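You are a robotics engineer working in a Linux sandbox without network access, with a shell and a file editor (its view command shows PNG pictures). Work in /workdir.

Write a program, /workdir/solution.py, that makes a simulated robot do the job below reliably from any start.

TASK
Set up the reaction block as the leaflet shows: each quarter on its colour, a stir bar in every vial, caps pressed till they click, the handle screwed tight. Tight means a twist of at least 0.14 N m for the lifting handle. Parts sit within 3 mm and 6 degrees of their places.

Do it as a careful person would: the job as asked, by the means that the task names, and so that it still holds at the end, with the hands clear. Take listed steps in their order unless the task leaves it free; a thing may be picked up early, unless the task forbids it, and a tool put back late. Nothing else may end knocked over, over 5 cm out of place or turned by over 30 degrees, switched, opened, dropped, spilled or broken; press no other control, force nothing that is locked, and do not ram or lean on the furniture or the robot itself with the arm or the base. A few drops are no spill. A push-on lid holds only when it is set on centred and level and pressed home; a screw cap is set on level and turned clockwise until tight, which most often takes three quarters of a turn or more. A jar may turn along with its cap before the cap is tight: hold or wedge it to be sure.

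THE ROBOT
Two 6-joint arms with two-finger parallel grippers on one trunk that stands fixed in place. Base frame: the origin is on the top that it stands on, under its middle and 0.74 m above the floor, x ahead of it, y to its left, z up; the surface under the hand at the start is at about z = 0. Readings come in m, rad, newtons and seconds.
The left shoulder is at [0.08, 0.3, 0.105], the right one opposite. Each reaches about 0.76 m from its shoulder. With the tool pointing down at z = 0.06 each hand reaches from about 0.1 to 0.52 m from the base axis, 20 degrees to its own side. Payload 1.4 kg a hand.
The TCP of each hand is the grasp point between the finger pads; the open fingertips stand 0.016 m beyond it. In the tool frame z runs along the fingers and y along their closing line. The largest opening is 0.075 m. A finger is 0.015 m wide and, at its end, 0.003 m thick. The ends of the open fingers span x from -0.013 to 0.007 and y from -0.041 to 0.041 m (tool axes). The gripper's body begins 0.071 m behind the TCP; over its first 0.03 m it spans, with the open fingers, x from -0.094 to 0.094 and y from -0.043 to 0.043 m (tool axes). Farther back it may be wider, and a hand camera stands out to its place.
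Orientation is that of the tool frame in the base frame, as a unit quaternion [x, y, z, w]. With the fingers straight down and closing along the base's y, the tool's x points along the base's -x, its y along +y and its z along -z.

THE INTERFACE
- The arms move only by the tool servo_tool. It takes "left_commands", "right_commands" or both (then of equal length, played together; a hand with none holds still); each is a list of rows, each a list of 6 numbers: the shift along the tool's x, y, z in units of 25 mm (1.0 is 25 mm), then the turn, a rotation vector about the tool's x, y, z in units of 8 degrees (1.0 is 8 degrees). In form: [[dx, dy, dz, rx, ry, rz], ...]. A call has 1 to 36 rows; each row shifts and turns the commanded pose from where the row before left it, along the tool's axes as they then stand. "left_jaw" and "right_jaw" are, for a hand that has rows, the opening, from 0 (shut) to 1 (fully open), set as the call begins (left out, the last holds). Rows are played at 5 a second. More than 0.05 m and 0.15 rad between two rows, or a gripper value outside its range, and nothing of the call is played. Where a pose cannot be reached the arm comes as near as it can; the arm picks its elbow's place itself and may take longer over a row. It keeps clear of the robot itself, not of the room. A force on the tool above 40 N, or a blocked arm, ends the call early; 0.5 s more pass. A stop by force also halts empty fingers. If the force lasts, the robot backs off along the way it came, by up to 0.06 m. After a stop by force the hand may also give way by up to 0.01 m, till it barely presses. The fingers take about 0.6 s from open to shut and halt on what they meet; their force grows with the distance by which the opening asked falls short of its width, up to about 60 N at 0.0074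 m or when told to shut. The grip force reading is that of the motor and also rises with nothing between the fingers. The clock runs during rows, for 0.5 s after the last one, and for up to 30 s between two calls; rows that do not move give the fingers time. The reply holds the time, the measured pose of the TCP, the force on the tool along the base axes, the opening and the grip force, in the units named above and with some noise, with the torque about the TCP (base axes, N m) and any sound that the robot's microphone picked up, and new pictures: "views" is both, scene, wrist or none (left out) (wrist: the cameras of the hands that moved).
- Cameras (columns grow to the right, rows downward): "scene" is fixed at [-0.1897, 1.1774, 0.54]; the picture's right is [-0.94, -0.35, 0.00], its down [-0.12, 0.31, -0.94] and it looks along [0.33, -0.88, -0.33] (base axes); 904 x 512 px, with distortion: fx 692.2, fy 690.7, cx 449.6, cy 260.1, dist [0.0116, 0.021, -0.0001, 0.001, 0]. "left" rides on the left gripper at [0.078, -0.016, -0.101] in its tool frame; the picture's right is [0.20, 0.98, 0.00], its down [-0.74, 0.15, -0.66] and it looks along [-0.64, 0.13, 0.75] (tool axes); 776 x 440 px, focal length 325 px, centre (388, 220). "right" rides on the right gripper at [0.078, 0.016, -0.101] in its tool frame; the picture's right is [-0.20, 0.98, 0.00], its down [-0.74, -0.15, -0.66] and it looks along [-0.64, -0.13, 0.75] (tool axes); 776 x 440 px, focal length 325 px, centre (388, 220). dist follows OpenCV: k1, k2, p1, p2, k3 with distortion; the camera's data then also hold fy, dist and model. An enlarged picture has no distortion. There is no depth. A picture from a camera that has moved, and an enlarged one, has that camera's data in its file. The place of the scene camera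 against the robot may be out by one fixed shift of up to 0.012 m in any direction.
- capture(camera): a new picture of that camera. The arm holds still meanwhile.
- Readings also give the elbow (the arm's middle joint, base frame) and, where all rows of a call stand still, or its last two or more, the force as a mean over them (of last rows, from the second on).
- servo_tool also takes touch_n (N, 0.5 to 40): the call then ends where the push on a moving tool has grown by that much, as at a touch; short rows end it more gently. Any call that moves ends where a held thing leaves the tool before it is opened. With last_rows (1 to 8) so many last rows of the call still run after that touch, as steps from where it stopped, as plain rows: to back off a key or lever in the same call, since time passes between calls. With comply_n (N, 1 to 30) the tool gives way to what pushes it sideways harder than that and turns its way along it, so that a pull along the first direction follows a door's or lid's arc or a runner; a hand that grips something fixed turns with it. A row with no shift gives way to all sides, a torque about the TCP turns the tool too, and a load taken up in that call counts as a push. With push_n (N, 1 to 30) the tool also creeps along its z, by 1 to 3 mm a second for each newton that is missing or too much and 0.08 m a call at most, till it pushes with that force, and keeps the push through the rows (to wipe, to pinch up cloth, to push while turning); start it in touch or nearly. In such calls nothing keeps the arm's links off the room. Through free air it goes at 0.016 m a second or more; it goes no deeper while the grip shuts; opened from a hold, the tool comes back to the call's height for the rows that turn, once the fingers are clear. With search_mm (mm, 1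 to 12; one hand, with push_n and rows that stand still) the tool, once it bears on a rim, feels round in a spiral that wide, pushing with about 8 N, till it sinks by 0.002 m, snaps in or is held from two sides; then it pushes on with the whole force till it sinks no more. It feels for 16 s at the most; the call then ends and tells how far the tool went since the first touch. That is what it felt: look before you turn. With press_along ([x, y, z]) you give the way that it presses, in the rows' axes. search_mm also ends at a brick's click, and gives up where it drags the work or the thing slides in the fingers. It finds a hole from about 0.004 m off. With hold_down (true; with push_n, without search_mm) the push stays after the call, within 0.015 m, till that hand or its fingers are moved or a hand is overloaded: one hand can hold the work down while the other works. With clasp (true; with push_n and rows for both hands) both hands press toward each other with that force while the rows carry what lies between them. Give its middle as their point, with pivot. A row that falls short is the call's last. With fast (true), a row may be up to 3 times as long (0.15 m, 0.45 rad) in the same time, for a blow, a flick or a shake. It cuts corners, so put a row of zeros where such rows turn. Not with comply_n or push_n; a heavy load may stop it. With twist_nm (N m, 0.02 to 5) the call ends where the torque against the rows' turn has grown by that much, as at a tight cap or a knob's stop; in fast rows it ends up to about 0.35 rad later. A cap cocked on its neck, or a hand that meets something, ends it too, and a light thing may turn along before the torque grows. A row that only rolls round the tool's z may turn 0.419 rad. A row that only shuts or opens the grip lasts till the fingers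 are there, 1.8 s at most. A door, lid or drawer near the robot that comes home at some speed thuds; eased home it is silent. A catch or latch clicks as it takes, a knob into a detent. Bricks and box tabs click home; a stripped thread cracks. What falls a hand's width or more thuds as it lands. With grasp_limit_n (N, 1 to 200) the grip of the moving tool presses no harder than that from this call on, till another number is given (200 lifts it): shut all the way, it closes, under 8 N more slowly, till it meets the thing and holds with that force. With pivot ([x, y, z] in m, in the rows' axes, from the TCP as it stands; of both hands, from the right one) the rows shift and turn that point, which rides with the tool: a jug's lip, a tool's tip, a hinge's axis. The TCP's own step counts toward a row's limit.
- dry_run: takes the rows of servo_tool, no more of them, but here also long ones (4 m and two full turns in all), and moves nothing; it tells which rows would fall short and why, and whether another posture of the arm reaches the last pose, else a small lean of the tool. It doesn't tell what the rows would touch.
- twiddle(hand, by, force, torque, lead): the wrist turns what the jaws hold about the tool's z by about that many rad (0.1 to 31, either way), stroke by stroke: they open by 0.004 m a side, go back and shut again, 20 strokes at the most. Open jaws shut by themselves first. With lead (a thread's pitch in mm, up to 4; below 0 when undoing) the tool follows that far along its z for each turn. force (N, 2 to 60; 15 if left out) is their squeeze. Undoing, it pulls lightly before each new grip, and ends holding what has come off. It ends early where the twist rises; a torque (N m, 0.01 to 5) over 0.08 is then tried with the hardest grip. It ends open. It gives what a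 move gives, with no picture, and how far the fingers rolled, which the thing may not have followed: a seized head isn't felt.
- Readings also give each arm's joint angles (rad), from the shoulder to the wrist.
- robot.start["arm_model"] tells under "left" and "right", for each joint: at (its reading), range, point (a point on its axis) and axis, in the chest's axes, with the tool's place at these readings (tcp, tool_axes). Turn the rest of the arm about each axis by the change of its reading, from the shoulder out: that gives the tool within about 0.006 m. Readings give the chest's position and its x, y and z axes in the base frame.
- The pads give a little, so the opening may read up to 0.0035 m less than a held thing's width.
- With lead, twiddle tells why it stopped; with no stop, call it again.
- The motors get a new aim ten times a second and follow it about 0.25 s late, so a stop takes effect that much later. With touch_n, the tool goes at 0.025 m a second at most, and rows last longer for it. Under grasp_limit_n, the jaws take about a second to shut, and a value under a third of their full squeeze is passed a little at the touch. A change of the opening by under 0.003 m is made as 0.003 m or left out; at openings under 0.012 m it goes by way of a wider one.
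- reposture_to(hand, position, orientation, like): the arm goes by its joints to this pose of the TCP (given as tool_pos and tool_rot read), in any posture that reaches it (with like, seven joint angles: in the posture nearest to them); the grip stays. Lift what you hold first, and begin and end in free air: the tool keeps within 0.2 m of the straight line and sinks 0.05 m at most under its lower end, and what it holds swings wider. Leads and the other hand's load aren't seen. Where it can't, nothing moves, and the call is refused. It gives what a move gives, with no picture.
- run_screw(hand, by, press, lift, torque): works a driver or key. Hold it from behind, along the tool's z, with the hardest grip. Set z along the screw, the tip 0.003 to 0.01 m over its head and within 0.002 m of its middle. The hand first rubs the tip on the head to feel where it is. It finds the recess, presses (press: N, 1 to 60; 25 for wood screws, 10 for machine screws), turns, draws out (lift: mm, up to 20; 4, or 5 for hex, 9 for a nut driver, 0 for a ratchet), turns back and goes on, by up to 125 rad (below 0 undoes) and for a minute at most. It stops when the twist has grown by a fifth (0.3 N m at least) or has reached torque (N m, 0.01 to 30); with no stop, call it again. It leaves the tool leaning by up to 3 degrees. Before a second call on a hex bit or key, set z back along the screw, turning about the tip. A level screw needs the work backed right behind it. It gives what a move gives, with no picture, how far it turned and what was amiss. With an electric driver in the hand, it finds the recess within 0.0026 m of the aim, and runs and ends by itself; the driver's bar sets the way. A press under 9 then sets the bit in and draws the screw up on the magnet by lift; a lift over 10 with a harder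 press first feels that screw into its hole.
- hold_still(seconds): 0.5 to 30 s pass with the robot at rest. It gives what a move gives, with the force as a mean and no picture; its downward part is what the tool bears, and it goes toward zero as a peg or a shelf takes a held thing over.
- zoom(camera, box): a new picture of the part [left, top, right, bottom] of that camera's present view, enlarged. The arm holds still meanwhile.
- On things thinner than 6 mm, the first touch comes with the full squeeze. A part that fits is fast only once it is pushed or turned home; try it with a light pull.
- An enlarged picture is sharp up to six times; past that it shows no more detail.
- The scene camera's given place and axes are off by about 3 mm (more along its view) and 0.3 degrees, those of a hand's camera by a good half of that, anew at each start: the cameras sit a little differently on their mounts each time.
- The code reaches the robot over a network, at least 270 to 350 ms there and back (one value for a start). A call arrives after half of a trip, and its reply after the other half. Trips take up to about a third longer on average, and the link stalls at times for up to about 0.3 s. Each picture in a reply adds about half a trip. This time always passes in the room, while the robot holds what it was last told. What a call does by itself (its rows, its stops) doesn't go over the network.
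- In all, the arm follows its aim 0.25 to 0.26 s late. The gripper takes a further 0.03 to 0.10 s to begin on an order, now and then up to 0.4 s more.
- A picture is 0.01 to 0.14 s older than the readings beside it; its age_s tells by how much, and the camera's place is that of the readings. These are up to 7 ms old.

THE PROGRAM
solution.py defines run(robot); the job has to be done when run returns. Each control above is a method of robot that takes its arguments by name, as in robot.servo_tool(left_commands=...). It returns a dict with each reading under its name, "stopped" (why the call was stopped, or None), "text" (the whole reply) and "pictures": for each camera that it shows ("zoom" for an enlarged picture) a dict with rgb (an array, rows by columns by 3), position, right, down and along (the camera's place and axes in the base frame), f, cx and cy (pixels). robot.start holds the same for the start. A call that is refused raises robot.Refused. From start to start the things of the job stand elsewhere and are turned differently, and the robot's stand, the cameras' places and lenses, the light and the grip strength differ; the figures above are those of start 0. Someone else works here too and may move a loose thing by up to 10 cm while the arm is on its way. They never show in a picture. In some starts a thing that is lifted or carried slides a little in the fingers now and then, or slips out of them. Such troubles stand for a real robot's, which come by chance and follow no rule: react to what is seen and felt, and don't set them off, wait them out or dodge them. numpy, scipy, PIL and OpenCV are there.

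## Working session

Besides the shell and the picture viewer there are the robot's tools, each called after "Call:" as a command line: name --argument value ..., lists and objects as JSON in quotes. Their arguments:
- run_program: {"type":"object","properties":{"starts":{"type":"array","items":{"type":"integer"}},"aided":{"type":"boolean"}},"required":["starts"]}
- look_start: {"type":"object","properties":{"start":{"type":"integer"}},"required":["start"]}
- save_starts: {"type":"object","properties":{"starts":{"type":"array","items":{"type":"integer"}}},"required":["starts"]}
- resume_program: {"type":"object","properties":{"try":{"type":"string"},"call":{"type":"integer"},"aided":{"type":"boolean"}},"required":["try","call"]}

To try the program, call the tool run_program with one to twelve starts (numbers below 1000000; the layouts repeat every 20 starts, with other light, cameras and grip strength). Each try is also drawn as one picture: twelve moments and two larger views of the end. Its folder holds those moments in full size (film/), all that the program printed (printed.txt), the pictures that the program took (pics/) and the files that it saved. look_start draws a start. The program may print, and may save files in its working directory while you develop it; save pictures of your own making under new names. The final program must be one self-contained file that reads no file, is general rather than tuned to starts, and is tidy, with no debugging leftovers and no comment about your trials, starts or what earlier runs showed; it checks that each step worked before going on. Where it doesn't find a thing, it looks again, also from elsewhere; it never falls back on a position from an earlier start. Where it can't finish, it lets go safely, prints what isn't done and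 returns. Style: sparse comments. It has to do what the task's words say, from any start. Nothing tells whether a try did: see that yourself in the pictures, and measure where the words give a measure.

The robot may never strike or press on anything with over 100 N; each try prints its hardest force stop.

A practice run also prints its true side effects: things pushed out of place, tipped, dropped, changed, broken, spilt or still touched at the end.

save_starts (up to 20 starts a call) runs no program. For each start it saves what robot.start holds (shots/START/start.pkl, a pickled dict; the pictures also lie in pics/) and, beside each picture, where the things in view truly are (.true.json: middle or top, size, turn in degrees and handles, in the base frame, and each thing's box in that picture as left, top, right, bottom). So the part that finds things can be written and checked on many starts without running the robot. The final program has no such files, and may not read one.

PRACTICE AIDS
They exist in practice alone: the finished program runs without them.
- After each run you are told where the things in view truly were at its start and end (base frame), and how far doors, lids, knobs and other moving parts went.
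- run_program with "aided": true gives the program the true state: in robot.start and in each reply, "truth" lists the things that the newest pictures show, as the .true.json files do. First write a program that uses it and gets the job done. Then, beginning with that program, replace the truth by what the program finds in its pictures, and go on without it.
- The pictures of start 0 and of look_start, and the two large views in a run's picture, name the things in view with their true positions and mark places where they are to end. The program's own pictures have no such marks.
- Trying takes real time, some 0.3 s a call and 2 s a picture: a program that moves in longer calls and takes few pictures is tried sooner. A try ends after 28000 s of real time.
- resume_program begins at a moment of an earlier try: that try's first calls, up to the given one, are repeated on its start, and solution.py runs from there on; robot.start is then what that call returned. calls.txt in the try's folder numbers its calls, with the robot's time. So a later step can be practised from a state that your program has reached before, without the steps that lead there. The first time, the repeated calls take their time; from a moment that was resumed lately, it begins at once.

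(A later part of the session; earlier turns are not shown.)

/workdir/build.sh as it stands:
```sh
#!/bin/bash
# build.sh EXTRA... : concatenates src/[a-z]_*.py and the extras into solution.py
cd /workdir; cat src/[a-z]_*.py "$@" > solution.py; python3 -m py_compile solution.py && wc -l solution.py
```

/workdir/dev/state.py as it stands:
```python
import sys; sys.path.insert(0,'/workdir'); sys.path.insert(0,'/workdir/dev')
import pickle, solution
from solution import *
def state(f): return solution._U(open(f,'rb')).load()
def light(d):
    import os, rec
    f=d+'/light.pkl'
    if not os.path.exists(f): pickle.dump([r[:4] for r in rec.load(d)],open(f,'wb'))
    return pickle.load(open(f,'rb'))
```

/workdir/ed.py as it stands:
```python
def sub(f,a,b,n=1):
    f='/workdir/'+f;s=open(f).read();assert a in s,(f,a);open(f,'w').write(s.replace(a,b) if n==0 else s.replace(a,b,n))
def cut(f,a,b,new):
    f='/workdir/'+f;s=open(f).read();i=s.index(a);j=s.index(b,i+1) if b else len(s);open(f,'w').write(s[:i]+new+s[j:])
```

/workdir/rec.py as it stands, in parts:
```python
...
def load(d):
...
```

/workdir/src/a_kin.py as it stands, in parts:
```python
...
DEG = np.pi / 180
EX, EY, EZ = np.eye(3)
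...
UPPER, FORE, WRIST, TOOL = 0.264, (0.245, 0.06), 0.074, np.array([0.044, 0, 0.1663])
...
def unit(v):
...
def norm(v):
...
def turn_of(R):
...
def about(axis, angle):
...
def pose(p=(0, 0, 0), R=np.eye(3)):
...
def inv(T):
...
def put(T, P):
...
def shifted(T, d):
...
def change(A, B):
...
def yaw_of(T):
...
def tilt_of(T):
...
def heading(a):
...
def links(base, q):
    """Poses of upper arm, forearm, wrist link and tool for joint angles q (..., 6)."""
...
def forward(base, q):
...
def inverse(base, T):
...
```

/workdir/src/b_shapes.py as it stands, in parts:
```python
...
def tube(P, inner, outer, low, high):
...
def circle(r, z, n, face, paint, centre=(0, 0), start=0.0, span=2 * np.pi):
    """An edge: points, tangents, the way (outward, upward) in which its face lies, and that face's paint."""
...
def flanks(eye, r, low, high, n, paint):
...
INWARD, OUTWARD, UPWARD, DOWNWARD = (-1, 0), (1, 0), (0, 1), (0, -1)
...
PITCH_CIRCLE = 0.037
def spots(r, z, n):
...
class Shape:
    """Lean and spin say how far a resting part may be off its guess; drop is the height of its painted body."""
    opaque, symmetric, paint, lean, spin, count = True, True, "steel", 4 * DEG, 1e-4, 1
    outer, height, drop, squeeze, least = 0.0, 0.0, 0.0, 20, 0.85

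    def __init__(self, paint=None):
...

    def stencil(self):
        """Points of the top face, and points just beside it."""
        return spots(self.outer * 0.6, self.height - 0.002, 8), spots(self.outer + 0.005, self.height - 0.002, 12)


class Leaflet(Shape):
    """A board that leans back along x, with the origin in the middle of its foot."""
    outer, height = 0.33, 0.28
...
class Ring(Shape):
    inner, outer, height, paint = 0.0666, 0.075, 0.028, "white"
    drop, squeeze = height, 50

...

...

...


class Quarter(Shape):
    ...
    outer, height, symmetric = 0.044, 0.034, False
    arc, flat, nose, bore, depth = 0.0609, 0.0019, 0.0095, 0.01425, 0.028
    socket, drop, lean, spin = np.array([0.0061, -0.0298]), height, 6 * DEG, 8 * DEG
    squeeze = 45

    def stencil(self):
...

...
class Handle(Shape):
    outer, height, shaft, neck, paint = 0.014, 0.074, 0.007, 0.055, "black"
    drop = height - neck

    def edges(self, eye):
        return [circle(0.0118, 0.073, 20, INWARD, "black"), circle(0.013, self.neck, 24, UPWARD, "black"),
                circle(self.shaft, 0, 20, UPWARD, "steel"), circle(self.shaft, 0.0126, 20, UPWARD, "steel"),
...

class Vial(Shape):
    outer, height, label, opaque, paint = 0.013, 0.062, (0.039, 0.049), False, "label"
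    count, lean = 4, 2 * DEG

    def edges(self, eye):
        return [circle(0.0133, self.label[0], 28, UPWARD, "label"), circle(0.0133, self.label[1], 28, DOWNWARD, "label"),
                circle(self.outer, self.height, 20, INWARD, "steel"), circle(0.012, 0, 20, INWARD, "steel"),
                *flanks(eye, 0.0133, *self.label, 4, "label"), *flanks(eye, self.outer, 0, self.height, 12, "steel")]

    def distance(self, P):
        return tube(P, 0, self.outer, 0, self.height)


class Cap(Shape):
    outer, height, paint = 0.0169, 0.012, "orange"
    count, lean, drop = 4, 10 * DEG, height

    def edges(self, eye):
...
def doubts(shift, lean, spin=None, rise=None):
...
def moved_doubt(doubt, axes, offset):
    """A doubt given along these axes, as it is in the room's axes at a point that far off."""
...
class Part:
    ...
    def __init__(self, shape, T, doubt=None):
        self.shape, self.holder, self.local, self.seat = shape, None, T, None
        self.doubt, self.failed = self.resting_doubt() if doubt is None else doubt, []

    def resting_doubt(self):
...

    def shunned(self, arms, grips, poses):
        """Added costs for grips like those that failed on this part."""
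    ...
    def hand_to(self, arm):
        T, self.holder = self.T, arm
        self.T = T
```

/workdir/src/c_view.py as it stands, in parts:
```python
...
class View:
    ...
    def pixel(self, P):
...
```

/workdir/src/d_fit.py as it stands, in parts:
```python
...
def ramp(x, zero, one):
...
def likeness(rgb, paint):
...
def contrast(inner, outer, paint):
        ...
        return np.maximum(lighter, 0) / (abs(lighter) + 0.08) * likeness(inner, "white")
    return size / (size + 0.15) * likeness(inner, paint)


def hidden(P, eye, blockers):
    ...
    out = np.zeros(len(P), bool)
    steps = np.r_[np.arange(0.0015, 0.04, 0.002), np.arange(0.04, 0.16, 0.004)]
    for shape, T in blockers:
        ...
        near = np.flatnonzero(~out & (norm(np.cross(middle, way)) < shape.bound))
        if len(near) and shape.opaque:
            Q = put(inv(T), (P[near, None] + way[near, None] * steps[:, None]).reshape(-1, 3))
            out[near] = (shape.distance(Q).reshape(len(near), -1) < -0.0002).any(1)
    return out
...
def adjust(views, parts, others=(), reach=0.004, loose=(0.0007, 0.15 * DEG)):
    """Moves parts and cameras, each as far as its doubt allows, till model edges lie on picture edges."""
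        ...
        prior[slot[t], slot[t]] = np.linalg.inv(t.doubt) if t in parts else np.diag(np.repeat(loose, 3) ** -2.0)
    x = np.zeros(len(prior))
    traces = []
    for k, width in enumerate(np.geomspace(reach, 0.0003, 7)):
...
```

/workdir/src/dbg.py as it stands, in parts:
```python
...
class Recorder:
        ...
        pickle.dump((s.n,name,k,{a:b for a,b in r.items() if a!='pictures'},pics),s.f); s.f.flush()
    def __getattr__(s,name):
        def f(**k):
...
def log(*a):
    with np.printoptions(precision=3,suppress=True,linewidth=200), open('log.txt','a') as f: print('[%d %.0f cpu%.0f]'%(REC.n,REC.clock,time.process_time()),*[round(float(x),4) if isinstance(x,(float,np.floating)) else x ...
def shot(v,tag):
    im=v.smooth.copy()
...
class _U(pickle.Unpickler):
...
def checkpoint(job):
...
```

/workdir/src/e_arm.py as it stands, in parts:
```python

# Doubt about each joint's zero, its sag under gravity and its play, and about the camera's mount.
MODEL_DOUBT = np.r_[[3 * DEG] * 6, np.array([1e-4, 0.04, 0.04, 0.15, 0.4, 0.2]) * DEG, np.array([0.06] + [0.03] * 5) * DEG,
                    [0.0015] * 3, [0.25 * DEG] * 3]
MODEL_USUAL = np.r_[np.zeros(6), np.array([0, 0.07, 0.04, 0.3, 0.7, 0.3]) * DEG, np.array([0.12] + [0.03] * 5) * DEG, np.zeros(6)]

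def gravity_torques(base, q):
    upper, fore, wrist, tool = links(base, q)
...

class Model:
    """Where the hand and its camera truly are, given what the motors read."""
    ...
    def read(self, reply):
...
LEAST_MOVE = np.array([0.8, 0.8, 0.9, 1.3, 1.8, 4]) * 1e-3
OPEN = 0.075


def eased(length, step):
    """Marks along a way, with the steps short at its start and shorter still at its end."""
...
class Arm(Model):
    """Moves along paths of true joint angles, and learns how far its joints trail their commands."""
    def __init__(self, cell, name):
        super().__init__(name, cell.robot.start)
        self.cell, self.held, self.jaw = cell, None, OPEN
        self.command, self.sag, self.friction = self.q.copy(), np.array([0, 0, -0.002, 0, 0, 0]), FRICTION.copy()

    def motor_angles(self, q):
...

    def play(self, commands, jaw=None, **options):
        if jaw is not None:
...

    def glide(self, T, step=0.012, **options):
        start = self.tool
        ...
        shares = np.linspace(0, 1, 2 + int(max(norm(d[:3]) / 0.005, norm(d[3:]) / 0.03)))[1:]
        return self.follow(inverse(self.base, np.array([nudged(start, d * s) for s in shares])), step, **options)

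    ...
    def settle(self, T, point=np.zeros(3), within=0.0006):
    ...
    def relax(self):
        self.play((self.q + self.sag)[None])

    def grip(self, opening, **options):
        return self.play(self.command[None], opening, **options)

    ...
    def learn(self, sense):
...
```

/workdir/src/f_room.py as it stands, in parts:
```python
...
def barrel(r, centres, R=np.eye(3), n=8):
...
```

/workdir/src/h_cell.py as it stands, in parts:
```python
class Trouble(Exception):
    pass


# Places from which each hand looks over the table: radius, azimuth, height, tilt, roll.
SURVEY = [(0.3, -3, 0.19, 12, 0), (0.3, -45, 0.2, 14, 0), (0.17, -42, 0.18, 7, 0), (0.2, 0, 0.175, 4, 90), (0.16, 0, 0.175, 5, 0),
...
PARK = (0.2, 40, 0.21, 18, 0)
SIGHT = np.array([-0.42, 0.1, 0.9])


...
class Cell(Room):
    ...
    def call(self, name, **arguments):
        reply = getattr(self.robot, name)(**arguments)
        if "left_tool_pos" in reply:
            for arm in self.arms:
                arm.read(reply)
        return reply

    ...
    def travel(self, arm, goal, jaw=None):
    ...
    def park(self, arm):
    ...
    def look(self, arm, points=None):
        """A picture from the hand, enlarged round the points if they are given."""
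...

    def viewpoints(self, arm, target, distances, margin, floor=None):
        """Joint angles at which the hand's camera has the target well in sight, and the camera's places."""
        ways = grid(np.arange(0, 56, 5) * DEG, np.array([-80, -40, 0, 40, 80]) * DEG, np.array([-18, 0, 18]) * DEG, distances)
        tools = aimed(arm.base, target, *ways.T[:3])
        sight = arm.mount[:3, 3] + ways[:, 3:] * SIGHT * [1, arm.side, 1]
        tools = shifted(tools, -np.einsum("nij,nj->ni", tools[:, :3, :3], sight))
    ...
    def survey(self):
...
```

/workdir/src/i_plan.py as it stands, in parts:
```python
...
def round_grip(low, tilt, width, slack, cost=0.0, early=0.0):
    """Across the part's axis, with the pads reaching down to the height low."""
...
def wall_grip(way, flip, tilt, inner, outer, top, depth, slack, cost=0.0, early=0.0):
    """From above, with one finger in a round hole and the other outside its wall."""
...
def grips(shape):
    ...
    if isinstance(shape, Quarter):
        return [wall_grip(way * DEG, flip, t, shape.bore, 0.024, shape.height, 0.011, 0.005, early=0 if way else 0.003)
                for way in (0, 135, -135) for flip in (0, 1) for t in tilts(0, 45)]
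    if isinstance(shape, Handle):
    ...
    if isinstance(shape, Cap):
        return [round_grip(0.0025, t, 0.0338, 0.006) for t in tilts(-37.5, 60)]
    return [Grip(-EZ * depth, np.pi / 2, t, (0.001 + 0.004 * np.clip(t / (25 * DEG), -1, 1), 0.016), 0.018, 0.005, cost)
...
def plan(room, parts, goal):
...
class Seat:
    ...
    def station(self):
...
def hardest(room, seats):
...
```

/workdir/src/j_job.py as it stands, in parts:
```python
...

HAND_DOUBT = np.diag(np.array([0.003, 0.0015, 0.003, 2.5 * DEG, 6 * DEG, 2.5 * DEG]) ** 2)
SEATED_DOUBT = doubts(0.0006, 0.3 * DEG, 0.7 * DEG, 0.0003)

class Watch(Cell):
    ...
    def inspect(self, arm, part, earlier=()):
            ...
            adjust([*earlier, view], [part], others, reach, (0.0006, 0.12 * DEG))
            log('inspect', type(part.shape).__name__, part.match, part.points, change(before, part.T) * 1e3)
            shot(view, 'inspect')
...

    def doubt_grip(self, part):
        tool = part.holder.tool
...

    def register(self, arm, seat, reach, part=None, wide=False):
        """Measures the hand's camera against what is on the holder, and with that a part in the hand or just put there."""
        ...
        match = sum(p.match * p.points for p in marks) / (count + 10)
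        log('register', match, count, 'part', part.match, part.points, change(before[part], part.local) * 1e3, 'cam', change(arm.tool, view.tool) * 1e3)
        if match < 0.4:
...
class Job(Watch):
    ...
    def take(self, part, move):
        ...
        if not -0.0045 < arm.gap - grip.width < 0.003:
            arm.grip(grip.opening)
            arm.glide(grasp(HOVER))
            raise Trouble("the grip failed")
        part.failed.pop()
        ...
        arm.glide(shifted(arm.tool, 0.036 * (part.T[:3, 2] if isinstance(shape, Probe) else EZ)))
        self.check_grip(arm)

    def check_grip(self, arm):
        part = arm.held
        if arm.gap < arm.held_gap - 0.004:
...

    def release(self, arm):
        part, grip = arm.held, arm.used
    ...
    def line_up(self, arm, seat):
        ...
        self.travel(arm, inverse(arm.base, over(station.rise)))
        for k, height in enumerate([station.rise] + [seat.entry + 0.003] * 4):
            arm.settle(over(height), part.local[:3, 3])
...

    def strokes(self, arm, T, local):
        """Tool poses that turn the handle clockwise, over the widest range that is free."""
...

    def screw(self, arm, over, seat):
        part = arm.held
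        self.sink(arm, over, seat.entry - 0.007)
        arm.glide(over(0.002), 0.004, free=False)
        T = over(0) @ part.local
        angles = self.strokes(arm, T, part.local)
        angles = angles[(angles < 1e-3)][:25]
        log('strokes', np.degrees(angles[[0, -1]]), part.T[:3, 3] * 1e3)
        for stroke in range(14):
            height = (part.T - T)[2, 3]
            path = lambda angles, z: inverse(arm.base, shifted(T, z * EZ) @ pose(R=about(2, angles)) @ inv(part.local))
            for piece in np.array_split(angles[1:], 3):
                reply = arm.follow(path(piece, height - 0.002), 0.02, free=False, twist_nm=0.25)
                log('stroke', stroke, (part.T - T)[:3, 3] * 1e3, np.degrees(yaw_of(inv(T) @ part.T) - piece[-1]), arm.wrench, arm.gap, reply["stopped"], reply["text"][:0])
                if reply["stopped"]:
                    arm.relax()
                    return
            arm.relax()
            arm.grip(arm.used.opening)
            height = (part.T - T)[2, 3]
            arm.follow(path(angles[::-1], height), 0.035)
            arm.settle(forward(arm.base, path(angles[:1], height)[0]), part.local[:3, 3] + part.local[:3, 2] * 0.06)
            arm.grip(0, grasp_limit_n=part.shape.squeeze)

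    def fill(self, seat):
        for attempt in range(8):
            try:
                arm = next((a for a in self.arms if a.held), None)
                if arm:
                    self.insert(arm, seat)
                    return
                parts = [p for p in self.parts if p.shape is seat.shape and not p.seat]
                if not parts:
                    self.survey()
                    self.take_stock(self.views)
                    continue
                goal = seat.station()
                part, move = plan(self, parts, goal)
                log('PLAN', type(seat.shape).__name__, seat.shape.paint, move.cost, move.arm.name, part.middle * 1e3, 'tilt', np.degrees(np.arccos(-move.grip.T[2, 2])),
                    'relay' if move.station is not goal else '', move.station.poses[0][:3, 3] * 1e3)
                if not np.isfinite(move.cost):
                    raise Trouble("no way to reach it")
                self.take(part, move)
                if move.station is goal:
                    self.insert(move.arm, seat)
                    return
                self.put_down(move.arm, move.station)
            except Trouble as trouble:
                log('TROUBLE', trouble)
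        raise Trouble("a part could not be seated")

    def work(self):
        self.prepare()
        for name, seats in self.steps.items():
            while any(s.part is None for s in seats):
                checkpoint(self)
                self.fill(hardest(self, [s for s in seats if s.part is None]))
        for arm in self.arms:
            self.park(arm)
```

```bash
cd /workdir
cp -r src old/src_011; cat > /tmp/e1.py <<'E'
import sys; sys.path.insert(0,'/workdir')
from ed import *
# shapes
f='src/b_shapes.py'
sub(f,'''    """Lean and spin say how far a resting part may be off its guess; drop is the height of its painted body."""
    opaque, symmetric, paint, lean, spin, count = True, True, "steel", 4 * DEG, 1e-4, 1
    outer, height, drop, squeeze, least = 0.0, 0.0, 0.0, 20, 0.85
''','''    """Lean and spin say how far a resting part may be off its guess, and sway how far it may turn in the fingers.
    Drop is the height of its painted body, and fall that from which it may be left to slide into its seat."""
    opaque, symmetric, paint, lean, spin, sway, count = True, True, "steel", 4 * DEG, 1e-4, 1.2 * DEG, 1
    outer, height, drop, fall, squeeze, least = 0.0, 0.0, 0.0, 0.0, 25, 0.85
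''')
sub(f,'''        return spots(self.outer * 0.6, self.height - 0.002, 8), spots(self.outer + 0.005, self.height - 0.002, 12)
''','''        return spots(self.outer * 0.6, self.height - 0.002, 8), spots(self.outer + 0.005, self.height - 0.002, 12)

    def hides(self, P):
        return self.distance(P) < -0.0002
''')
sub(f,"drop, squeeze = height, 50","drop, fall, sway, squeeze = height, 0.012, 5 * DEG, 50")
sub(f,"0.01425, 0.028\n","0.01425, 0.0285\n")
sub(f,"    squeeze = 45\n","    fall, sway, squeeze = 0.009, 5 * DEG, 45\n")
sub(f,'''    drop = height - neck

    def edges(self, eye):
        return [circle(0.0118''','''    drop, squeeze = height - neck, 35

    def edges(self, eye):
        return [circle(0.0118''')
sub(f,'''    drop = height - neck
''','''    drop, fall = height - neck, 0.012
''')
cut(f,'class Vial','class Cap','''class Vial(Shape):
    outer, height, label, opaque, paint = 0.013, 0.062, (0.039, 0.049), False, "label"
    count, lean, fall = 4, 1.5 * DEG, 0.017

    def edges(self, eye):
        return [circle(0.0133, self.label[0], 28, UPWARD, "band"), circle(0.0133, self.label[1], 28, DOWNWARD, "band"),
                circle(self.outer, self.height, 20, INWARD, "glass"), circle(0.012, 0, 20, INWARD, "glass"),
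                *flanks(eye, 0.0133, *self.label, 4, "band"), *flanks(eye, self.outer, 0, self.height, 12, "glass")]

    def distance(self, P):
        return tube(P, 0, self.outer, 0, self.height)

    def hides(self, P):
        return tube(P, 0.0115, 0.013, self.label[0] + 0.002, self.label[1] - 0.0003) < 0


''')
sub(f,"count, lean, drop = 4, 10 * DEG, height","count, lean, drop, squeeze = 4, 10 * DEG, height, 30")
sub(f,'''        self.doubt, self.failed = self.resting_doubt() if doubt is None else doubt, []
''','''        self.doubt, self.failed, self.gripped = self.resting_doubt() if doubt is None else doubt, [], None
''')
sub(f,'''    def shunned(''','''    def strayed(self):
        """How far a part in the hand has moved since it was gripped."""
        return change(self.holder.tool @ self.gripped, self.T) if self.holder else np.zeros(6)

    def shunned(''')
sub(f,'''        self.T = T

''' if False else '''        T, self.holder = self.T, arm
        self.T = T
''','''        T, self.holder = self.T, arm
        self.T = T
        self.gripped = self.local
''')
f='src/d_fit.py'
sub(f,'''    return size / (size + 0.15) * likeness(inner, paint)
''','''    if paint == "band":
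        return size / (size + 0.12) * likeness(inner, "white") * (0.6 + 0.4 * (lighter > 0))
    return size / (size + 0.15) * (0.7 if paint == "glass" else likeness(inner, paint))
''')
sub(f,"if len(near) and shape.opaque:","if len(near):")
sub(f,"(shape.distance(Q).reshape(len(near), -1) < -0.0002).any(1)","shape.hides(Q).reshape(len(near), -1).any(1)")
sub(f,"np.r_[np.arange(0.0015, 0.04, 0.002), np.arange(0.04, 0.16, 0.004)]","np.r_[np.arange(0.0015, 0.07, 0.002), np.arange(0.07, 0.16, 0.004)]")
sub(f,"    x = np.zeros(len(prior))\n","    x = np.concatenate([p.strayed() for p in parts] + [np.zeros(6 * len(views))])\n")
f='src/e_arm.py'
cut(f,'def gravity_torques','class Model','''def torques(base, q, point, wrench):
    """What a force and a torque at that point do to each joint."""
    upper, fore, wrist, tool = links(base, q)
    yaw_point = put(wrist, EX * WRIST)
    points = np.array([base, upper[:3, 3], fore[:3, 3], wrist[:3, 3], yaw_point, yaw_point])
    axes = np.array([EZ, upper[:3, 1], upper[:3, 1], upper[:3, 1], wrist[:3, 2], tool[:3, 2]])
    return ((np.cross(np.asarray(point)[..., None, :] - points, wrench[:3]) + wrench[3:]) * axes).sum(-1)


def gravity_torques(base, q):
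    upper, fore, wrist, tool = links(base, q)
    centres = [(upper + fore)[:3, 3] / 2, (fore + wrist)[:3, 3] / 2, put(wrist, EX * WRIST), put(tool, np.array([-0.035, 0, -0.09]))]
    masses = np.array([1.2, 1.0, 0.5, 0.9])[:, None] * (np.arange(6) <= np.array([1, 2, 3, 5])[:, None])
    return (masses * torques(base, q, centres, 9.8 * DOWN)).sum(0)


''')
sub(f,"\n\n# Doubt about each","\n\nDOWN, CLOCKWISE = -np.eye(6)[[2, 5]]\n# Doubt about each")
sub(f,"OPEN = 0.075\n",'''STIFFNESS = np.array([80, 80, 80, 10, 10, 10])
OPEN = 0.075


class Trouble(Exception):
    pass


class Slipped(Trouble):
    pass
''')
cut(f,'    def play(','    def glide(','''    def give(self, q, wrench, point=np.zeros(3)):
        """How far the joints yield when that point of the tool's frame exerts this force and torque."""
        return torques(self.base, q, put(forward(self.base, q), point), wrench) / STIFFNESS

    def play(self, commands, jaw=None, **options):
        if jaw is not None:
            self.jaw, options[self.name + "_jaw"] = jaw, float(np.clip(jaw / OPEN, 0, 1))
        self.heard = ""
        for k in range(0, len(commands), 36):
            steps = forward(self.base, np.vstack([self.command, commands[k:k + 36]]))
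            rows = [[*map(float, np.r_[D[:3, 3] / 0.025, turn_of(D[:3, :3]) / (8 * DEG)])] for D in inv(steps[:-1]) @ steps[1:]]
            reply = self.cell.call("servo_tool", **{self.name + "_commands": rows}, **options)
            self.command, self.stopped = commands[k:k + 36][-1], reply["stopped"]
            self.heard += reply["text"].lower()
            if self.stopped:
                log('STOPPED', self.stopped)
                self.command = self.q + self.sag
                break
        if self.held and self.gap < self.held_gap - 0.005:
            raise Slipped("a part slipped out of the fingers")

    def lean_to(self, command, step=0.01):
        """Moves the command evenly, whether or not the arm can follow."""
        d = change(*forward(self.base, np.array([self.command, command])))
        self.play(np.linspace(self.command, command, 2 + int(max(norm(d[:3]), 0.25 * norm(d[3:])) / step))[1:])

    def follow(self, path, step=0.035, free=True, load=0, **options):
        path = np.vstack([self.angles, path])
        tools = forward(self.base, path)
        turns = Rotation.from_matrix(inv(tools[:-1])[:, :3, :3] @ tools[1:, :3, :3]).magnitude()
        effort = np.maximum.reduce([norm(np.diff(tools[:, :3, 3], axis=0)), turns * 0.28, abs(np.diff(path, axis=0)).max(1) * 0.28])
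        time = np.r_[0, np.cumsum(effort + 1e-9)]
        ticks = eased(time[-1], step)
        path = np.array([np.interp(ticks, time, column) for column in path.T]).T
        commands, rest, sense = [], path[0], np.zeros(6)
        command = self.command if abs(self.command - self.q - self.sag).max() < 0.02 else self.q + self.sag
        for q in path[1:]:
            moves = abs(q - rest) > LEAST_MOVE
            sense, rest = np.where(moves, np.sign(q - rest), sense), np.where(moves, q, rest)
            command = np.where(moves, self.motor_angles(q) + self.sag + sense * (self.friction + self.params[12:18]), command)
            commands.append(command + (load(q) if load else 0))
        self.play(np.array(commands), **options)
        if free and not self.stopped:
            self.learn(sense)

''')
sub(f,"        return self.follow(inverse(","        self.follow(inverse(")
sub(f,"        self.play((self.q + self.sag)[None])","        self.lean_to(self.q + self.sag)")
sub(f,"        return self.play(self.command[None], opening, **options)","        self.play(self.command[None], opening, **options)")
sub(f,"self.cell, self.held, self.jaw = cell, None, OPEN","self.cell, self.held, self.jaw, self.stopped, self.heard = cell, None, OPEN, None, \"\"")
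f='src/h_cell.py'
sub(f,'''class Trouble(Exception):
    pass


''','')
sub(f,'''        reply = getattr(self.robot, name)(**arguments)
''','''        try:
            reply = getattr(self.robot, name)(**arguments)
        except self.robot.Refused as refusal:
            raise Trouble(f"the robot refused: {refusal}")
''')
sub(f,"SIGHT = np.array([-0.42, 0.1, 0.9])\n","")
sub(f,"def viewpoints(self, arm, target, distances, margin, floor=None):","def viewpoints(self, arm, target, distances, margin, floor=None, ahead=25 * DEG):")
sub(f,"np.array([-80, -40, 0, 40, 80]) * DEG","np.array([-105, -80, -40, 0, 40, 80, 105]) * DEG")
sub(f,"ways[:, 3:] * SIGHT * [1, arm.side, 1]","ways[:, 3:] * [-np.sin(ahead), 0.1 * arm.side, np.cos(ahead)]")
f='src/i_plan.py'
sub(f,'''        return [wall_grip(way * DEG, flip, t, shape.bore, 0.024, shape.height, 0.011, 0.005, early=0 if way else 0.003)
                for way in (0, 135, -135) for flip in (0, 1) for t in tilts(0, 45)]''','''        return [wall_grip(way * DEG, flip, t, shape.bore, 0.024, shape.height, 0.015, 0.005, ramp(t, 15 * DEG, 0), 0 if way else 0.007)
                for way in (0, 135, -135) for flip in (0, 1) for t in tilts(0, 45)]''')
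sub(f,"round_grip(0.0025, t, 0.0338, 0.006) for t in","round_grip(0.0025, t, 0.0338, 0.006, 0.4 * (t / (20 * DEG) - 0.5) ** 2) for t in")
E
python3 /tmp/e1.py; cat dev/find1.py dev/data.py dev/plan1.py
```

```text
from data import *
import time
KINDS=[('ring',Ring()),*[(c+' q',Quarter(c)) for c in QUADRANT],('handle',Handle()),('cap',Cap()),('probe',Probe()),('glass',Vial()),('bar',Bar())]
for s in (map(int,sys.argv[1:]) if sys.argv[1:] else range(20)):
    c,truth,G=data(s)
    t0=time.time();lf=find_leaflet(c.views,c.stirrer)
    out='%2d '%s;known=[c.stirrer]
    c.parts.append(lf);keep=[]
    places=grid(np.arange(.1,.64,.004),np.arange(-.58,.66,.004),[.003]);places=places[c.distance(places[:,None]+EZ*.01,floor=-1)>.005]
    for nm,sh in KINDS:
        g=detect(sh,c.views,known,places);T=[t for t in truth if nm in t['name'] and 'board' not in t['name']]
        out+='|%s '%nm[:3];hit=set()
        for p in g[:sh.count+1]:
            d=[radius(p.middle-t['p']) for t in T]+[9];k=int(np.argmin(d))
            ok=d[k]<.022 and k not in hit and (T[k]['tilt']>45)==(p.T[2,2]<.5)
            if ok: hit.add(k)
            out+=('%.0f/%.0f ' if ok else '(%.0f/%.0f) ')%(100*p.raw,100*p.match)
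        if len(hit)<len(T): out+='MISS '
        if len(T)<sh.count: out+='?%d '%(sh.count-len(T))
        known+=g[:sh.count];keep+=[(nm,p.T) for p in g[:sh.count]]
    pickle.dump((lf.T,keep),open(rundir(s)+'/found.pkl','wb'))
    print(out,'t%.0f'%(time.time()-t0),flush=True)
import sys;sys.path.insert(0,'/workdir')
from devlib import *
import os
def rundir(s): return sorted(glob.glob(f'/workdir/runs/0[01][089]_start{s}'))[-1]
def prepare(s):
    d=rundir(s);V,T=views(d,cal=False);arms=[V[2].arm,V[18].arm]
    p=Part(Stirrer(),pickle.load(open(d+'/cal.pkl','rb'))[1],doubts(1e-7,1e-7));S=[]
    for n,v in V.items():
        if n>32 and not(s==15 and n<39) and measure_camera(v,p): S.append(sighting(v,p))
    r=calibrate(arms,p,S);r=calibrate(arms,p,S);print(s,r,[a.params[18:21]*1e3 for a in arms],np.degrees(arms[0].params[21:]))
    pickle.dump(([a.params for a in arms],p.T),open(d+'/cal2.pkl','wb'))
def data(s):
    d=rundir(s);R=load(d)
    class Fake: start=start_of(R)
    c=Cell(Fake);P,T=pickle.load(open(d+'/cal2.pkl','rb'));truth={}
    for a,p in zip(c.arms,P): a.params=p
    c.stirrer=Part(Stirrer(),T,doubts(1e-7,1e-7));c.parts=[c.stirrer]
    for n,name,k,r,pics in R:
        if 'left_tool_pos' in r:
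            for a in c.arms: a.read(r)
        for t in r.get('truth',[]): truth[t['name'],tuple(np.round(t['centre'],2)) if 'stirrer' not in t['name'] else 0]=t
        if name=='capture' and n<=32:
            h=k['camera'];v=View(dict(pics[h],rgb=rgb(pics[h])),c.arms[h=='right']);v.n=n;c.views.append(v)
    truth=list(truth.values());t=[t for t in truth if 'stirrer' in t['name']][0];m=np.array(t['centre'])+0.022*heading(np.radians(t['yaw']+90));m[2]=0
    G=T@inv(pose(m,about(2,np.radians(t['yaw']+90))))
    for t in truth: t['p']=put(G,np.array(t['centre']))
    return c,truth,G
if __name__=='__main__':
    for s in range(20): prepare(s)
from data import *
import time
def world(s):
    c,truth,G=data(s);lf,keep=pickle.load(open(rundir(s)+'/found.pkl','rb'));c.parts.append(Part(Leaflet(),lf));c.ground=.012;c.steps=S=leaflet_steps(c.stirrer);L=list(S.values())
    KINDS=dict([('ring',L[0][0].shape),*[(x.shape.paint+' q',x.shape) for x in L[1]],('handle',L[2][0].shape),('cap',L[5][0].shape),('probe',L[6][0].shape),('glass',L[3][0].shape),('bar',L[4][0].shape)])
    P=[Part(KINDS[n],T) for n,T in keep];c.parts+=P;c.level=level_map(c.views,[c.stirrer]+[p for p in P if p.shape.paint!="label"]);return c,P
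if __name__=='__main__':
  for s in map(int,sys.argv[1:]):
    c,P=world(s);out='%2d'%s;t0=time.time()
    for nm,seats in list(c.steps.items())[:int(os.environ.get("N",9))]:
        seats=list(seats);out+=' |'+nm.split()[-1][:2]
        while seats:
            seat=hardest(c,seats);seats.remove(seat);goal=seat.station();cand=[p for p in P if p.shape is seat.shape and not p.seat];out+=' '
            for k in range(4):
                p,m=plan(c,cand,goal);cand=[p]
                if not np.isfinite(m.cost): out+='INF';break
                arm=m.arm;out+=arm.name[0]+('%.1f'%m.cost if k==0 else '')
                park=stance(arm,*PARK);g=m.grip;T=m.source@g.T
                if c.route(arm,inverse(arm.base,shifted(T,m.source[:3,:3]@g.back*HOVER)),g.opening,park) is None: out+='!a'
                D=rate(c,arm,p,m.station,[g])[1][0];c.parts.remove(p);arm.held=p;p.local=inv(g.T)
                if c.route(arm,inverse(arm.base,shifted(D@g.T,m.station.rise*EZ)),g.width,inverse(arm.base,shifted(T,.036*EZ))) is None: out+='!b'
                arm.held=None;c.parts.append(p);p.T=D
                if m.station is goal: break
            p.T=goal.poses[0] if nm!='stir bars' else shifted(goal.poses[0],-.063*EZ);p.seat=seat;seat.part=p
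    print(out,'t%.0f'%(time.time()-t0),flush=True)
```

```bash
cd /workdir && cat > /tmp/e2.py <<'E'
import sys; sys.path.insert(0,'/workdir')
from ed import *
f='src/e_arm.py'
sub(f,'''        commands, rest, sense = [], path[0], np.zeros(6)
        command = self.command if abs(self.command - self.q - self.sag).max() < 0.02 else self.q + self.sag
''','''        commands, command, rest, sense = [], self.command - self.strain, path[0], np.zeros(6)
''')
sub(f,'''            commands.append(command + (load(q) if load else 0))
''','''            self.strain = self.give(q, push * DOWN, self.held.local[:3, 3]) if push else 0
            commands.append(command + self.strain)
''')
sub(f,"free=True, load=0, **options","free=True, push=0, **options")
sub(f,"                self.command = self.q + self.sag\n","                self.command, self.strain = self.q + self.sag, 0\n")
cut(f,'    def lean_to','    def follow','''    def bear(self, q, strain, step=0.006):
        """Commands these motor angles and some more, whether or not the arm can follow."""
        command, self.strain = q + self.sag + strain, strain
        d = change(*forward(self.base, np.array([self.command, command])))
        self.play(np.linspace(self.command, command, 2 + int(max(norm(d[:3]), 0.25 * norm(d[3:])) / step))[1:])

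''')
sub(f,"        self.lean_to(self.q + self.sag)","        self.bear(self.q, 0, 0.012)")
sub(f,"self.command, self.sag, self.friction = self.q.copy(), np","self.command, self.strain, self.sag, self.friction = self.q.copy(), 0, np")
f='src/j_job.py'
sub(f,"HAND_DOUBT = np.diag(np.array([0.003, 0.0015, 0.003, 2.5 * DEG, 6 * DEG, 2.5 * DEG]) ** 2)\n","")
cut(f,'    def doubt_grip','    def register','''    def doubt_grip(self, part, loose=1):
        tool, sway = part.holder.tool, part.shape.sway * loose
        doubt = np.diag(np.array([0.002 * loose, 0.001, 0.003 * loose, sway / 2, sway, sway / 2]) ** 2)
        part.doubt = moved_doubt(doubt, tool[:3, :3], part.T[:3, 3] - put(tool, 0.008 * EZ))

''')
sub(f,"part.match, part.points, change(before, part.T) * 1e3)","part.match, part.points, change(before, part.T) * 1e3, tr(part))")
sub(f,"'cam', change(arm.tool, view.tool) * 1e3)","'cam', change(arm.tool, view.tool) * 1e3, tr(part, seat.below.part))")
sub(f,'''        self.check_grip(arm)

    def check_grip''','''
    def check_grip''')
cut(f,'    def check_grip','    def release','''    def recover(self, arm):
        part, arm.held = arm.held, None
        part.hand_to(None)
        log('LOST', type(part.shape).__name__, part.middle * 1e3)
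        self.seek(arm, part)
        log('TRUTH', REC.truth(part))

''')
sub(f,"        self.check_grip(arm)\n        view =","        view =")
sub(f,"            self.check_grip(arm)\n","",0)
sub(f,'''        arm.grip(grip.opening)
        back =''','''        arm.grip(grip.opening)
        arm.relax()
        back =''' if False else '''        arm.grip(grip.opening)
        back =''')
cut(f,'        for k, height in enumerate([station.rise]','    def strokes','''        for k, height in enumerate([station.rise] + [seat.entry + 0.004] * 3):
            arm.settle(over(height), part.local[:3, 3], 0.0012)
            before = arm.miss(over(height), part.local[:3, 3])
            self.register(arm, seat, 0.002 if k else 0.004, part)
            miss = arm.miss(over(height), part.local[:3, 3])
            log('line up', k, miss * 1e3, np.degrees(change(arm.tool, over(height))[3:]))
            if k and norm(miss - before) < 0.001:
                break
        arm.settle(over(height), part.local[:3, 3], 0.0005)
        return over

    def sink(self, arm, over, height, push=0):
        """Lowers the part to that height, and stirs it about if it catches. Returns the height that it has got to."""
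        reached = lambda: arm.miss(over(0), arm.held.local[:3, 3])[2]
        arm.glide(over(height), 0.005, free=False, push=push)
        for size in (0.0015, 0.003):
            log('sink', height, arm.miss(over(0), arm.held.local[:3, 3]) * 1e3, arm.wrench)
            if reached() > height + 0.0035:
                ring = heading(np.arange(13) * np.pi / 4) * size * ramp(np.arange(13), 12, 9)[:, None]
                path = inverse(arm.base, np.array([shifted(over(reached()), d) for d in ring]))
                arm.follow(path, 0.004, free=False, push=min((reached() - height) / 0.003, 2.5))
            else:
                break
        return reached()

    def insert(self, arm, seat):
        part, over = arm.held, self.line_up(arm, seat)
        shape, clicked = part.shape, False
        if isinstance(shape, Cap):
            self.sink(arm, over, seat.entry - 0.001)
            clicked = self.press(arm, over, part.local[:3, 3], 16)
        elif isinstance(shape, Handle):
            self.screw(arm, over, seat)
        elif isinstance(shape, Bar):
            arm.glide(over(0))
            arm.settle(over(0), part.local[:3, 3], 0.0005)
            log('bar over', arm.miss(over(0), part.local[:3, 3]) * 1e3)
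        else:
            height, first = self.sink(arm, over, seat.entry - 0.008), seat.entry - 0.003
            if height < first and arm.used.early < height - 0.001:
                height = self.sink(arm, over, arm.used.early, 0.7)
            if height > min(first, shape.fall):
                arm.glide(over(seat.entry + 0.006), free=False)
                raise Trouble("a part did not go in")
            arm.relax()
        self.release(arm)
        part.T = shifted(part.T, (seat.T - part.T)[2, 3] * EZ)
        if isinstance(shape, Bar):
            self.verify_bar(arm, seat, part)
        else:
            self.verify(arm, seat, part)
        if isinstance(shape, Cap) and not clicked:
            self.thumb(arm, seat, part)
        part.seat, seat.part = seat, part
        part.doubt = doubts(0.0005, 1.5 * DEG, 1e-4, 0.0003) if isinstance(shape, (Vial, Cap, Probe)) else SEATED_DOUBT

    def verify(self, arm, seat, part):
        part.doubt = doubts(0.002, 3 * DEG, part.shape.spin, 0.004)
        self.register(arm, seat, 0.004, part)
        off = inv(seat.T) @ part.T
        log('verify', off[:3, 3] * 1e3, np.degrees([tilt_of(off), yaw_of(off)]), part.match, REC.truth(part))
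        if isinstance(part.shape, (Ring, Quarter)) and (off[2, 3] > 0.002 or tilt_of(off) > 3 * DEG):
            raise Trouble("a part sits askew")

    def verify_bar(self, arm, seat, part):
        vial = seat.below.part
        floor = put(vial.T, 0.005 * EZ)
        part.T = pose(floor)
        q, eyes = self.viewpoints(arm, floor, (0.24, 0.28), 0.02, ahead=14 * DEG)
        disc, blockers = floor + np.vstack([spots(0.004, 0, 4), spots(0.008, 0, 8)]), [(p.shape, p.T) for p in self.stack()[1:] if p.shape is not part.shape]
        best = np.argsort(0.02 * norm(q - arm.angles) - unit(eyes - floor)[:, 2])[:40]
        k = max(best, key=lambda k: 1 - hidden(disc, eyes[k], blockers).mean() - 0.05 * norm(q[k] - arm.angles))
        self.travel(arm, q[k])
        view = self.look(arm, floor + barrel(0.03, [0 * EZ, 0.06 * EZ]))
        adjust([view], [p for p in self.stack() if not isinstance(p.shape, Bar)], (), 0.003, (0.002, 0.4 * DEG))
        view.traces = []
        log('bar', hidden(disc, view.eye, blockers).mean(), np.degrees(np.arccos(unit(view.eye - floor)[2])), view.pixel(floor), view.f, REC.truth(part))
        shot(view, 'bar')
        dump('bar', (view.smooth, view.free, view.cam, view.f, view.centre, vial.T, [(type(s).__name__, s.paint, T) for s, T in blockers]))

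    def press(self, arm, over, point, most):
        """Bears straight down, harder and harder, and steers against the hand's sliding aside. Tells if something clicked."""
        height = lambda: arm.miss(over(0), point)[2]
        steer, clicked = np.zeros(6), False
        for force in (f for f in (2, 4, 7, 10, 13, 16, 20, 24, 28, 32) if f <= most):
            q = inverse(arm.base, over(height()))
            arm.bear(arm.motor_angles(q), arm.give(q, force * DOWN, point) + force * steer)
            steer += 0.6 * (inverse(arm.base, over(height())) - arm.angles) / max(force, 6)
            clicked = "click" in arm.heard
            log('press', force, arm.miss(over(0), point) * 1e3, np.degrees(change(over(0), arm.tool)[3:]), arm.wrench, arm.gap, clicked, arm.strain * 1e3)
            if clicked or height() < -0.005:
                break
        arm.relax()
        return clicked

    def thumb(self, arm, seat, cap):
        """Presses the cap with the tips of the shut fingers."""
        R = arm.tool[:3, :3]
        tip = np.array([0.001 - 0.006 * np.clip(R[2, 0] / 0.1, -1, 1), 0, 0.016])
        top = put(cap.T, Cap.height * EZ)
        over = lambda height: pose(top + height * EZ - R @ tip, R)
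        arm.grip(0, grasp_limit_n=10)
        arm.glide(over(0.015))
        arm.settle(over(0.004), tip)
        arm.glide(over(0), 0.004, free=False)
        clicked = self.press(arm, lambda height: over(height - 0.005), tip, 32)
        arm.glide(shifted(over(0), -0.03 * R[:, 2]), free=False)
        self.verify(arm, seat, cap)

''')
cut(f,'    def screw(','    def fill','''    def screw(self, arm, over, seat):
        local, grip = arm.held.local, arm.used
        if self.sink(arm, over, seat.entry - 0.008) > seat.entry - 0.003:
            arm.glide(over(seat.entry + 0.006), free=False)
            raise Trouble("the handle missed its stud")
        T = over(0) @ local
        angles = self.strokes(arm, T, local)
        turned = lambda: yaw_of(inv(T) @ arm.held.T)
        path = lambda angles: inverse(arm.base, shifted(T, 0.002 * EZ) @ pose(R=about(2, angles)) @ inv(local))
        stroke = angles[angles < 1e-3][:28]
        log('strokes', np.degrees(angles[[0, -1]]), arm.held.T[:3, 3] * 1e3)
        total = 0
        while total < 50:
            arm.follow(path(stroke), 0.025, free=False, push=1, twist_nm=0.2)
            total += stroke[0] - turned()
            log('stroke', total / 2 / np.pi, (arm.held.T - T)[:3, 3] * 1e3, np.degrees(turned() - stroke[-1]), arm.wrench, arm.gap, arm.stopped)
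            if (arm.stopped or turned() - stroke[-1] > 1 * DEG) and self.tighten(arm, turned):
                return
            arm.grip(grip.opening)
            stroke = angles[max(0, abs(angles).argmin() - 8):][:28]
            arm.follow(path(np.linspace(turned(), stroke[0], 20)))
            arm.grip(0, grasp_limit_n=Handle.squeeze)
        raise Trouble("the handle did not get tight")

    def tighten(self, arm, turned):
        """Twists the handle a few times with well over the torque asked for. Tells whether it stands that."""
        for k in range(5):
            before = turned()
            arm.bear(arm.q, arm.give(arm.angles, 0.36 * CLOCKWISE, put(arm.held.local, 0.06 * EZ)))
            log('tighten', np.degrees(before - turned()), arm.wrench)
            if k and before - turned() < 0.3 * DEG:
                arm.relax()
                return True
        return False

''')
cut(f,'    def fill','    def work','''    def fill(self, seat):
        for attempt in range(6):
            try:
                arm = next((a for a in self.arms if a.held), None)
                if arm:
                    self.insert(arm, seat)
                    return
                parts = [p for p in self.parts if p.shape is seat.shape and not p.seat]
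                if not parts:
                    if attempt > 3:
                        break
                    self.survey()
                    self.take_stock(self.views)
                    attempt = 3
                    if not [p for p in self.parts if p.shape is seat.shape and not p.seat]:
                        break
                    continue
                goal = seat.station()
                part, move = plan(self, parts, goal)
                log('PLAN', type(seat.shape).__name__, seat.shape.paint, move.cost, move.arm.name, part.middle * 1e3, 'tilt', np.degrees(np.arccos(-move.grip.T[2, 2])),
                    'relay' if move.station is not goal else '', move.station.poses[0][:3, 3] * 1e3)
                if not np.isfinite(move.cost):
                    raise Trouble("no way to reach it")
                self.take(part, move)
                if move.station is goal:
                    self.insert(move.arm, seat)
                    return
                self.put_down(move.arm, move.station)
            except Slipped:
                self.recover(next(a for a in self.arms if a.held))
            except Trouble as trouble:
                log('TROUBLE', trouble)
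        raise Trouble("a part could not be seated")

''')
f='src/dbg.py'
sub(f,"        pics={}\n","        pics={}\n        if r.get('truth') and r.get('pictures'): s.true=r['truth']\n")
sub(f,"    def __getattr__(s,name):","""    true=[]
    def nearest(s,part):
        key={'Ring':'ring','Quarter':part.shape.paint+' q','Handle':'handle','Vial':'glass','Cap':'cap','Probe':'probe','Bar':'bar','Stirrer':'stirrer'}[type(part.shape).__name__]
        T=[t for t in s.true if key in t['name']]
        return min(T,key=lambda t:norm(np.array(t['centre'])-part.middle)) if T else None
    def truth(s,part):
        t=s.nearest(part)
        return t and (t['centre'],t['tilt'])
    def __getattr__(s,name):""")
sub(f,"def shot(","""def tr(part,ref=None):
    def err(p):
        t=REC.nearest(p)
        c=put(p.T,np.array([-.022,0,.059])) if isinstance(p.shape,Stirrer) else put(p.T,about(2,np.pi/4).T@np.array([.0314,.0314,.017])-EX*PITCH_CIRCLE) if isinstance(p.shape,Quarter) else p.middle
        return (np.array(t['centre'])-c,t['tilt']) if t else (np.zeros(3)*np.nan,-1)
    e,t=err(part)
    return 'TR %s tilt %d/%.0f'%(np.round((e-(err(ref)[0] if ref else 0))*1e3,1),t,np.degrees(tilt_of(part.T)))
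def dump(tag,x):
    os.makedirs('dump',exist_ok=True);pickle.dump(x,open('dump/%04d_%s.pkl'%(REC.n,tag),'wb'))
def shot(""")
E
python3 /tmp/e2.py; cat > dev/x_run.py <<'E'
def dev_work(c,order):
    c.prepare()
    for name in order:
        seats=c.steps[name];done=[]
        while True:
            todo=[s for s in seats if s.part is None and s not in done and s.below.part is not None][:9]
            if not todo or len(done)>=order[name]: break
            checkpoint(c)
            s=todo[-1] if order[name]==1 and name=='quarters' else hardest(c,todo);done.append(s)
            try: c.fill(s)
            except Trouble as t:
                log('GIVEUP',name,t)
                for a in c.arms:
                    if a.held: c.release(a)
    for a in c.arms: c.park(a)
def run(robot):
    robot=Recorder(robot);R=open('/workdir/dev/resume.txt').read().split()
    try:
        if R:
            c=_U(open(R[0],'rb')).load();robot.n=int(R[0][-8:-4]);c.prepare=lambda:None;globals()['checkpoint']=lambda job:None
        else: c=Job(robot)
        dev_work(c,{'quarters':1,'lifting handle':1,'vials':1,'stir bars':1,'caps':1,'temperature probe':1});log('DONE')
    except Exception: log(traceback.format_exc());print('FAILED')
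E
./build.sh src/dbg.py dev/x_run.py; sed -i 's/100\*p.raw/100*p.score/; s/for p in g\[:sh.count+1\]/for p in g[:sh.count+1]/' dev/find1.py; (python3 dev/find1.py 0 1 2 3 4 5 6 7 8 9 > /tmp/f1.txt 2>&1 & python3 dev/find1.py 10 11 12 13 14 15 16 17 18 19 > /tmp/f2.txt 2>&1; wait); cat /tmp/f1.txt /tmp/f2.txt | sed -E 's/\|rin.*\|gla/gla/' | cut -c1-200; grep -c MISS /tmp/f1.txt /tmp/f2.txt
```

```text
2067 solution.py
 0 gla 158/69 152/66 126/66 108/60 |bar 166/82 161/85 155/81 154/81  t13
 1 gla 165/57 158/58 149/56 148/70 |bar 175/88 173/85 169/87 164/82  t14
 2 gla 173/68 159/60 154/65 141/59 |bar 170/83 169/89 167/87 166/85  t14
 3 gla 165/72 160/58 137/47 121/67 |bar 171/84 160/78 160/83 152/83  t13
 4 gla 174/74 154/61 153/66 114/59 |bar 179/90 175/91 173/85 172/86  t14
 5 gla 169/66 142/74 137/67 132/63 |bar 175/88 161/78 160/87 158/81  t13
 6 gla 170/77 139/63 130/73 107/67 |bar 178/92 176/89 168/83 165/85  t13
 7 gla 160/67 147/66 146/62 145/61 |bar 177/91 176/90 174/86 173/86  t14
 8 gla 151/71 148/61 143/61 109/60 |bar 165/87 159/84 151/85 143/77  t13
 9 gla 151/57 140/56 136/52 136/55 |bar 174/89 174/86 166/81 160/81  t13
10 gla 157/69 156/58 154/62 141/63 |bar 164/89 152/84 150/86 142/82  t13
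11 gla 173/66 171/61 164/69 143/67 |bar 175/88 175/90 171/85 162/84  t14
12 gla 161/60 160/57 146/63 131/58 |bar 179/90 178/89 171/84 169/85  t13
13 gla 177/74 162/76 162/60 151/64 |bar 178/92 172/86 168/84 165/88  t13
14 gla 169/68 155/62 154/67 137/53 |bar 177/87 173/90 170/84 164/85  t13
15 gla 153/54 152/56 140/55 140/46 |bar 152/75 150/80 147/75 146/81  t13
16 gla 170/66 166/61 157/56 153/54 |bar 178/90 167/84 164/83 163/88  t14
17 gla 171/68 156/63 154/64 153/78 |bar 182/93 173/84 172/88 162/90  t14
18 gla 150/59 148/62 140/58 137/66 |bar 167/84 167/83 165/85 162/86  t13
19 gla 148/59 145/57 125/71 96/57 |bar 174/90 165/81 165/87 162/80  t13
/tmp/f1.txt:0
/tmp/f2.txt:0
```

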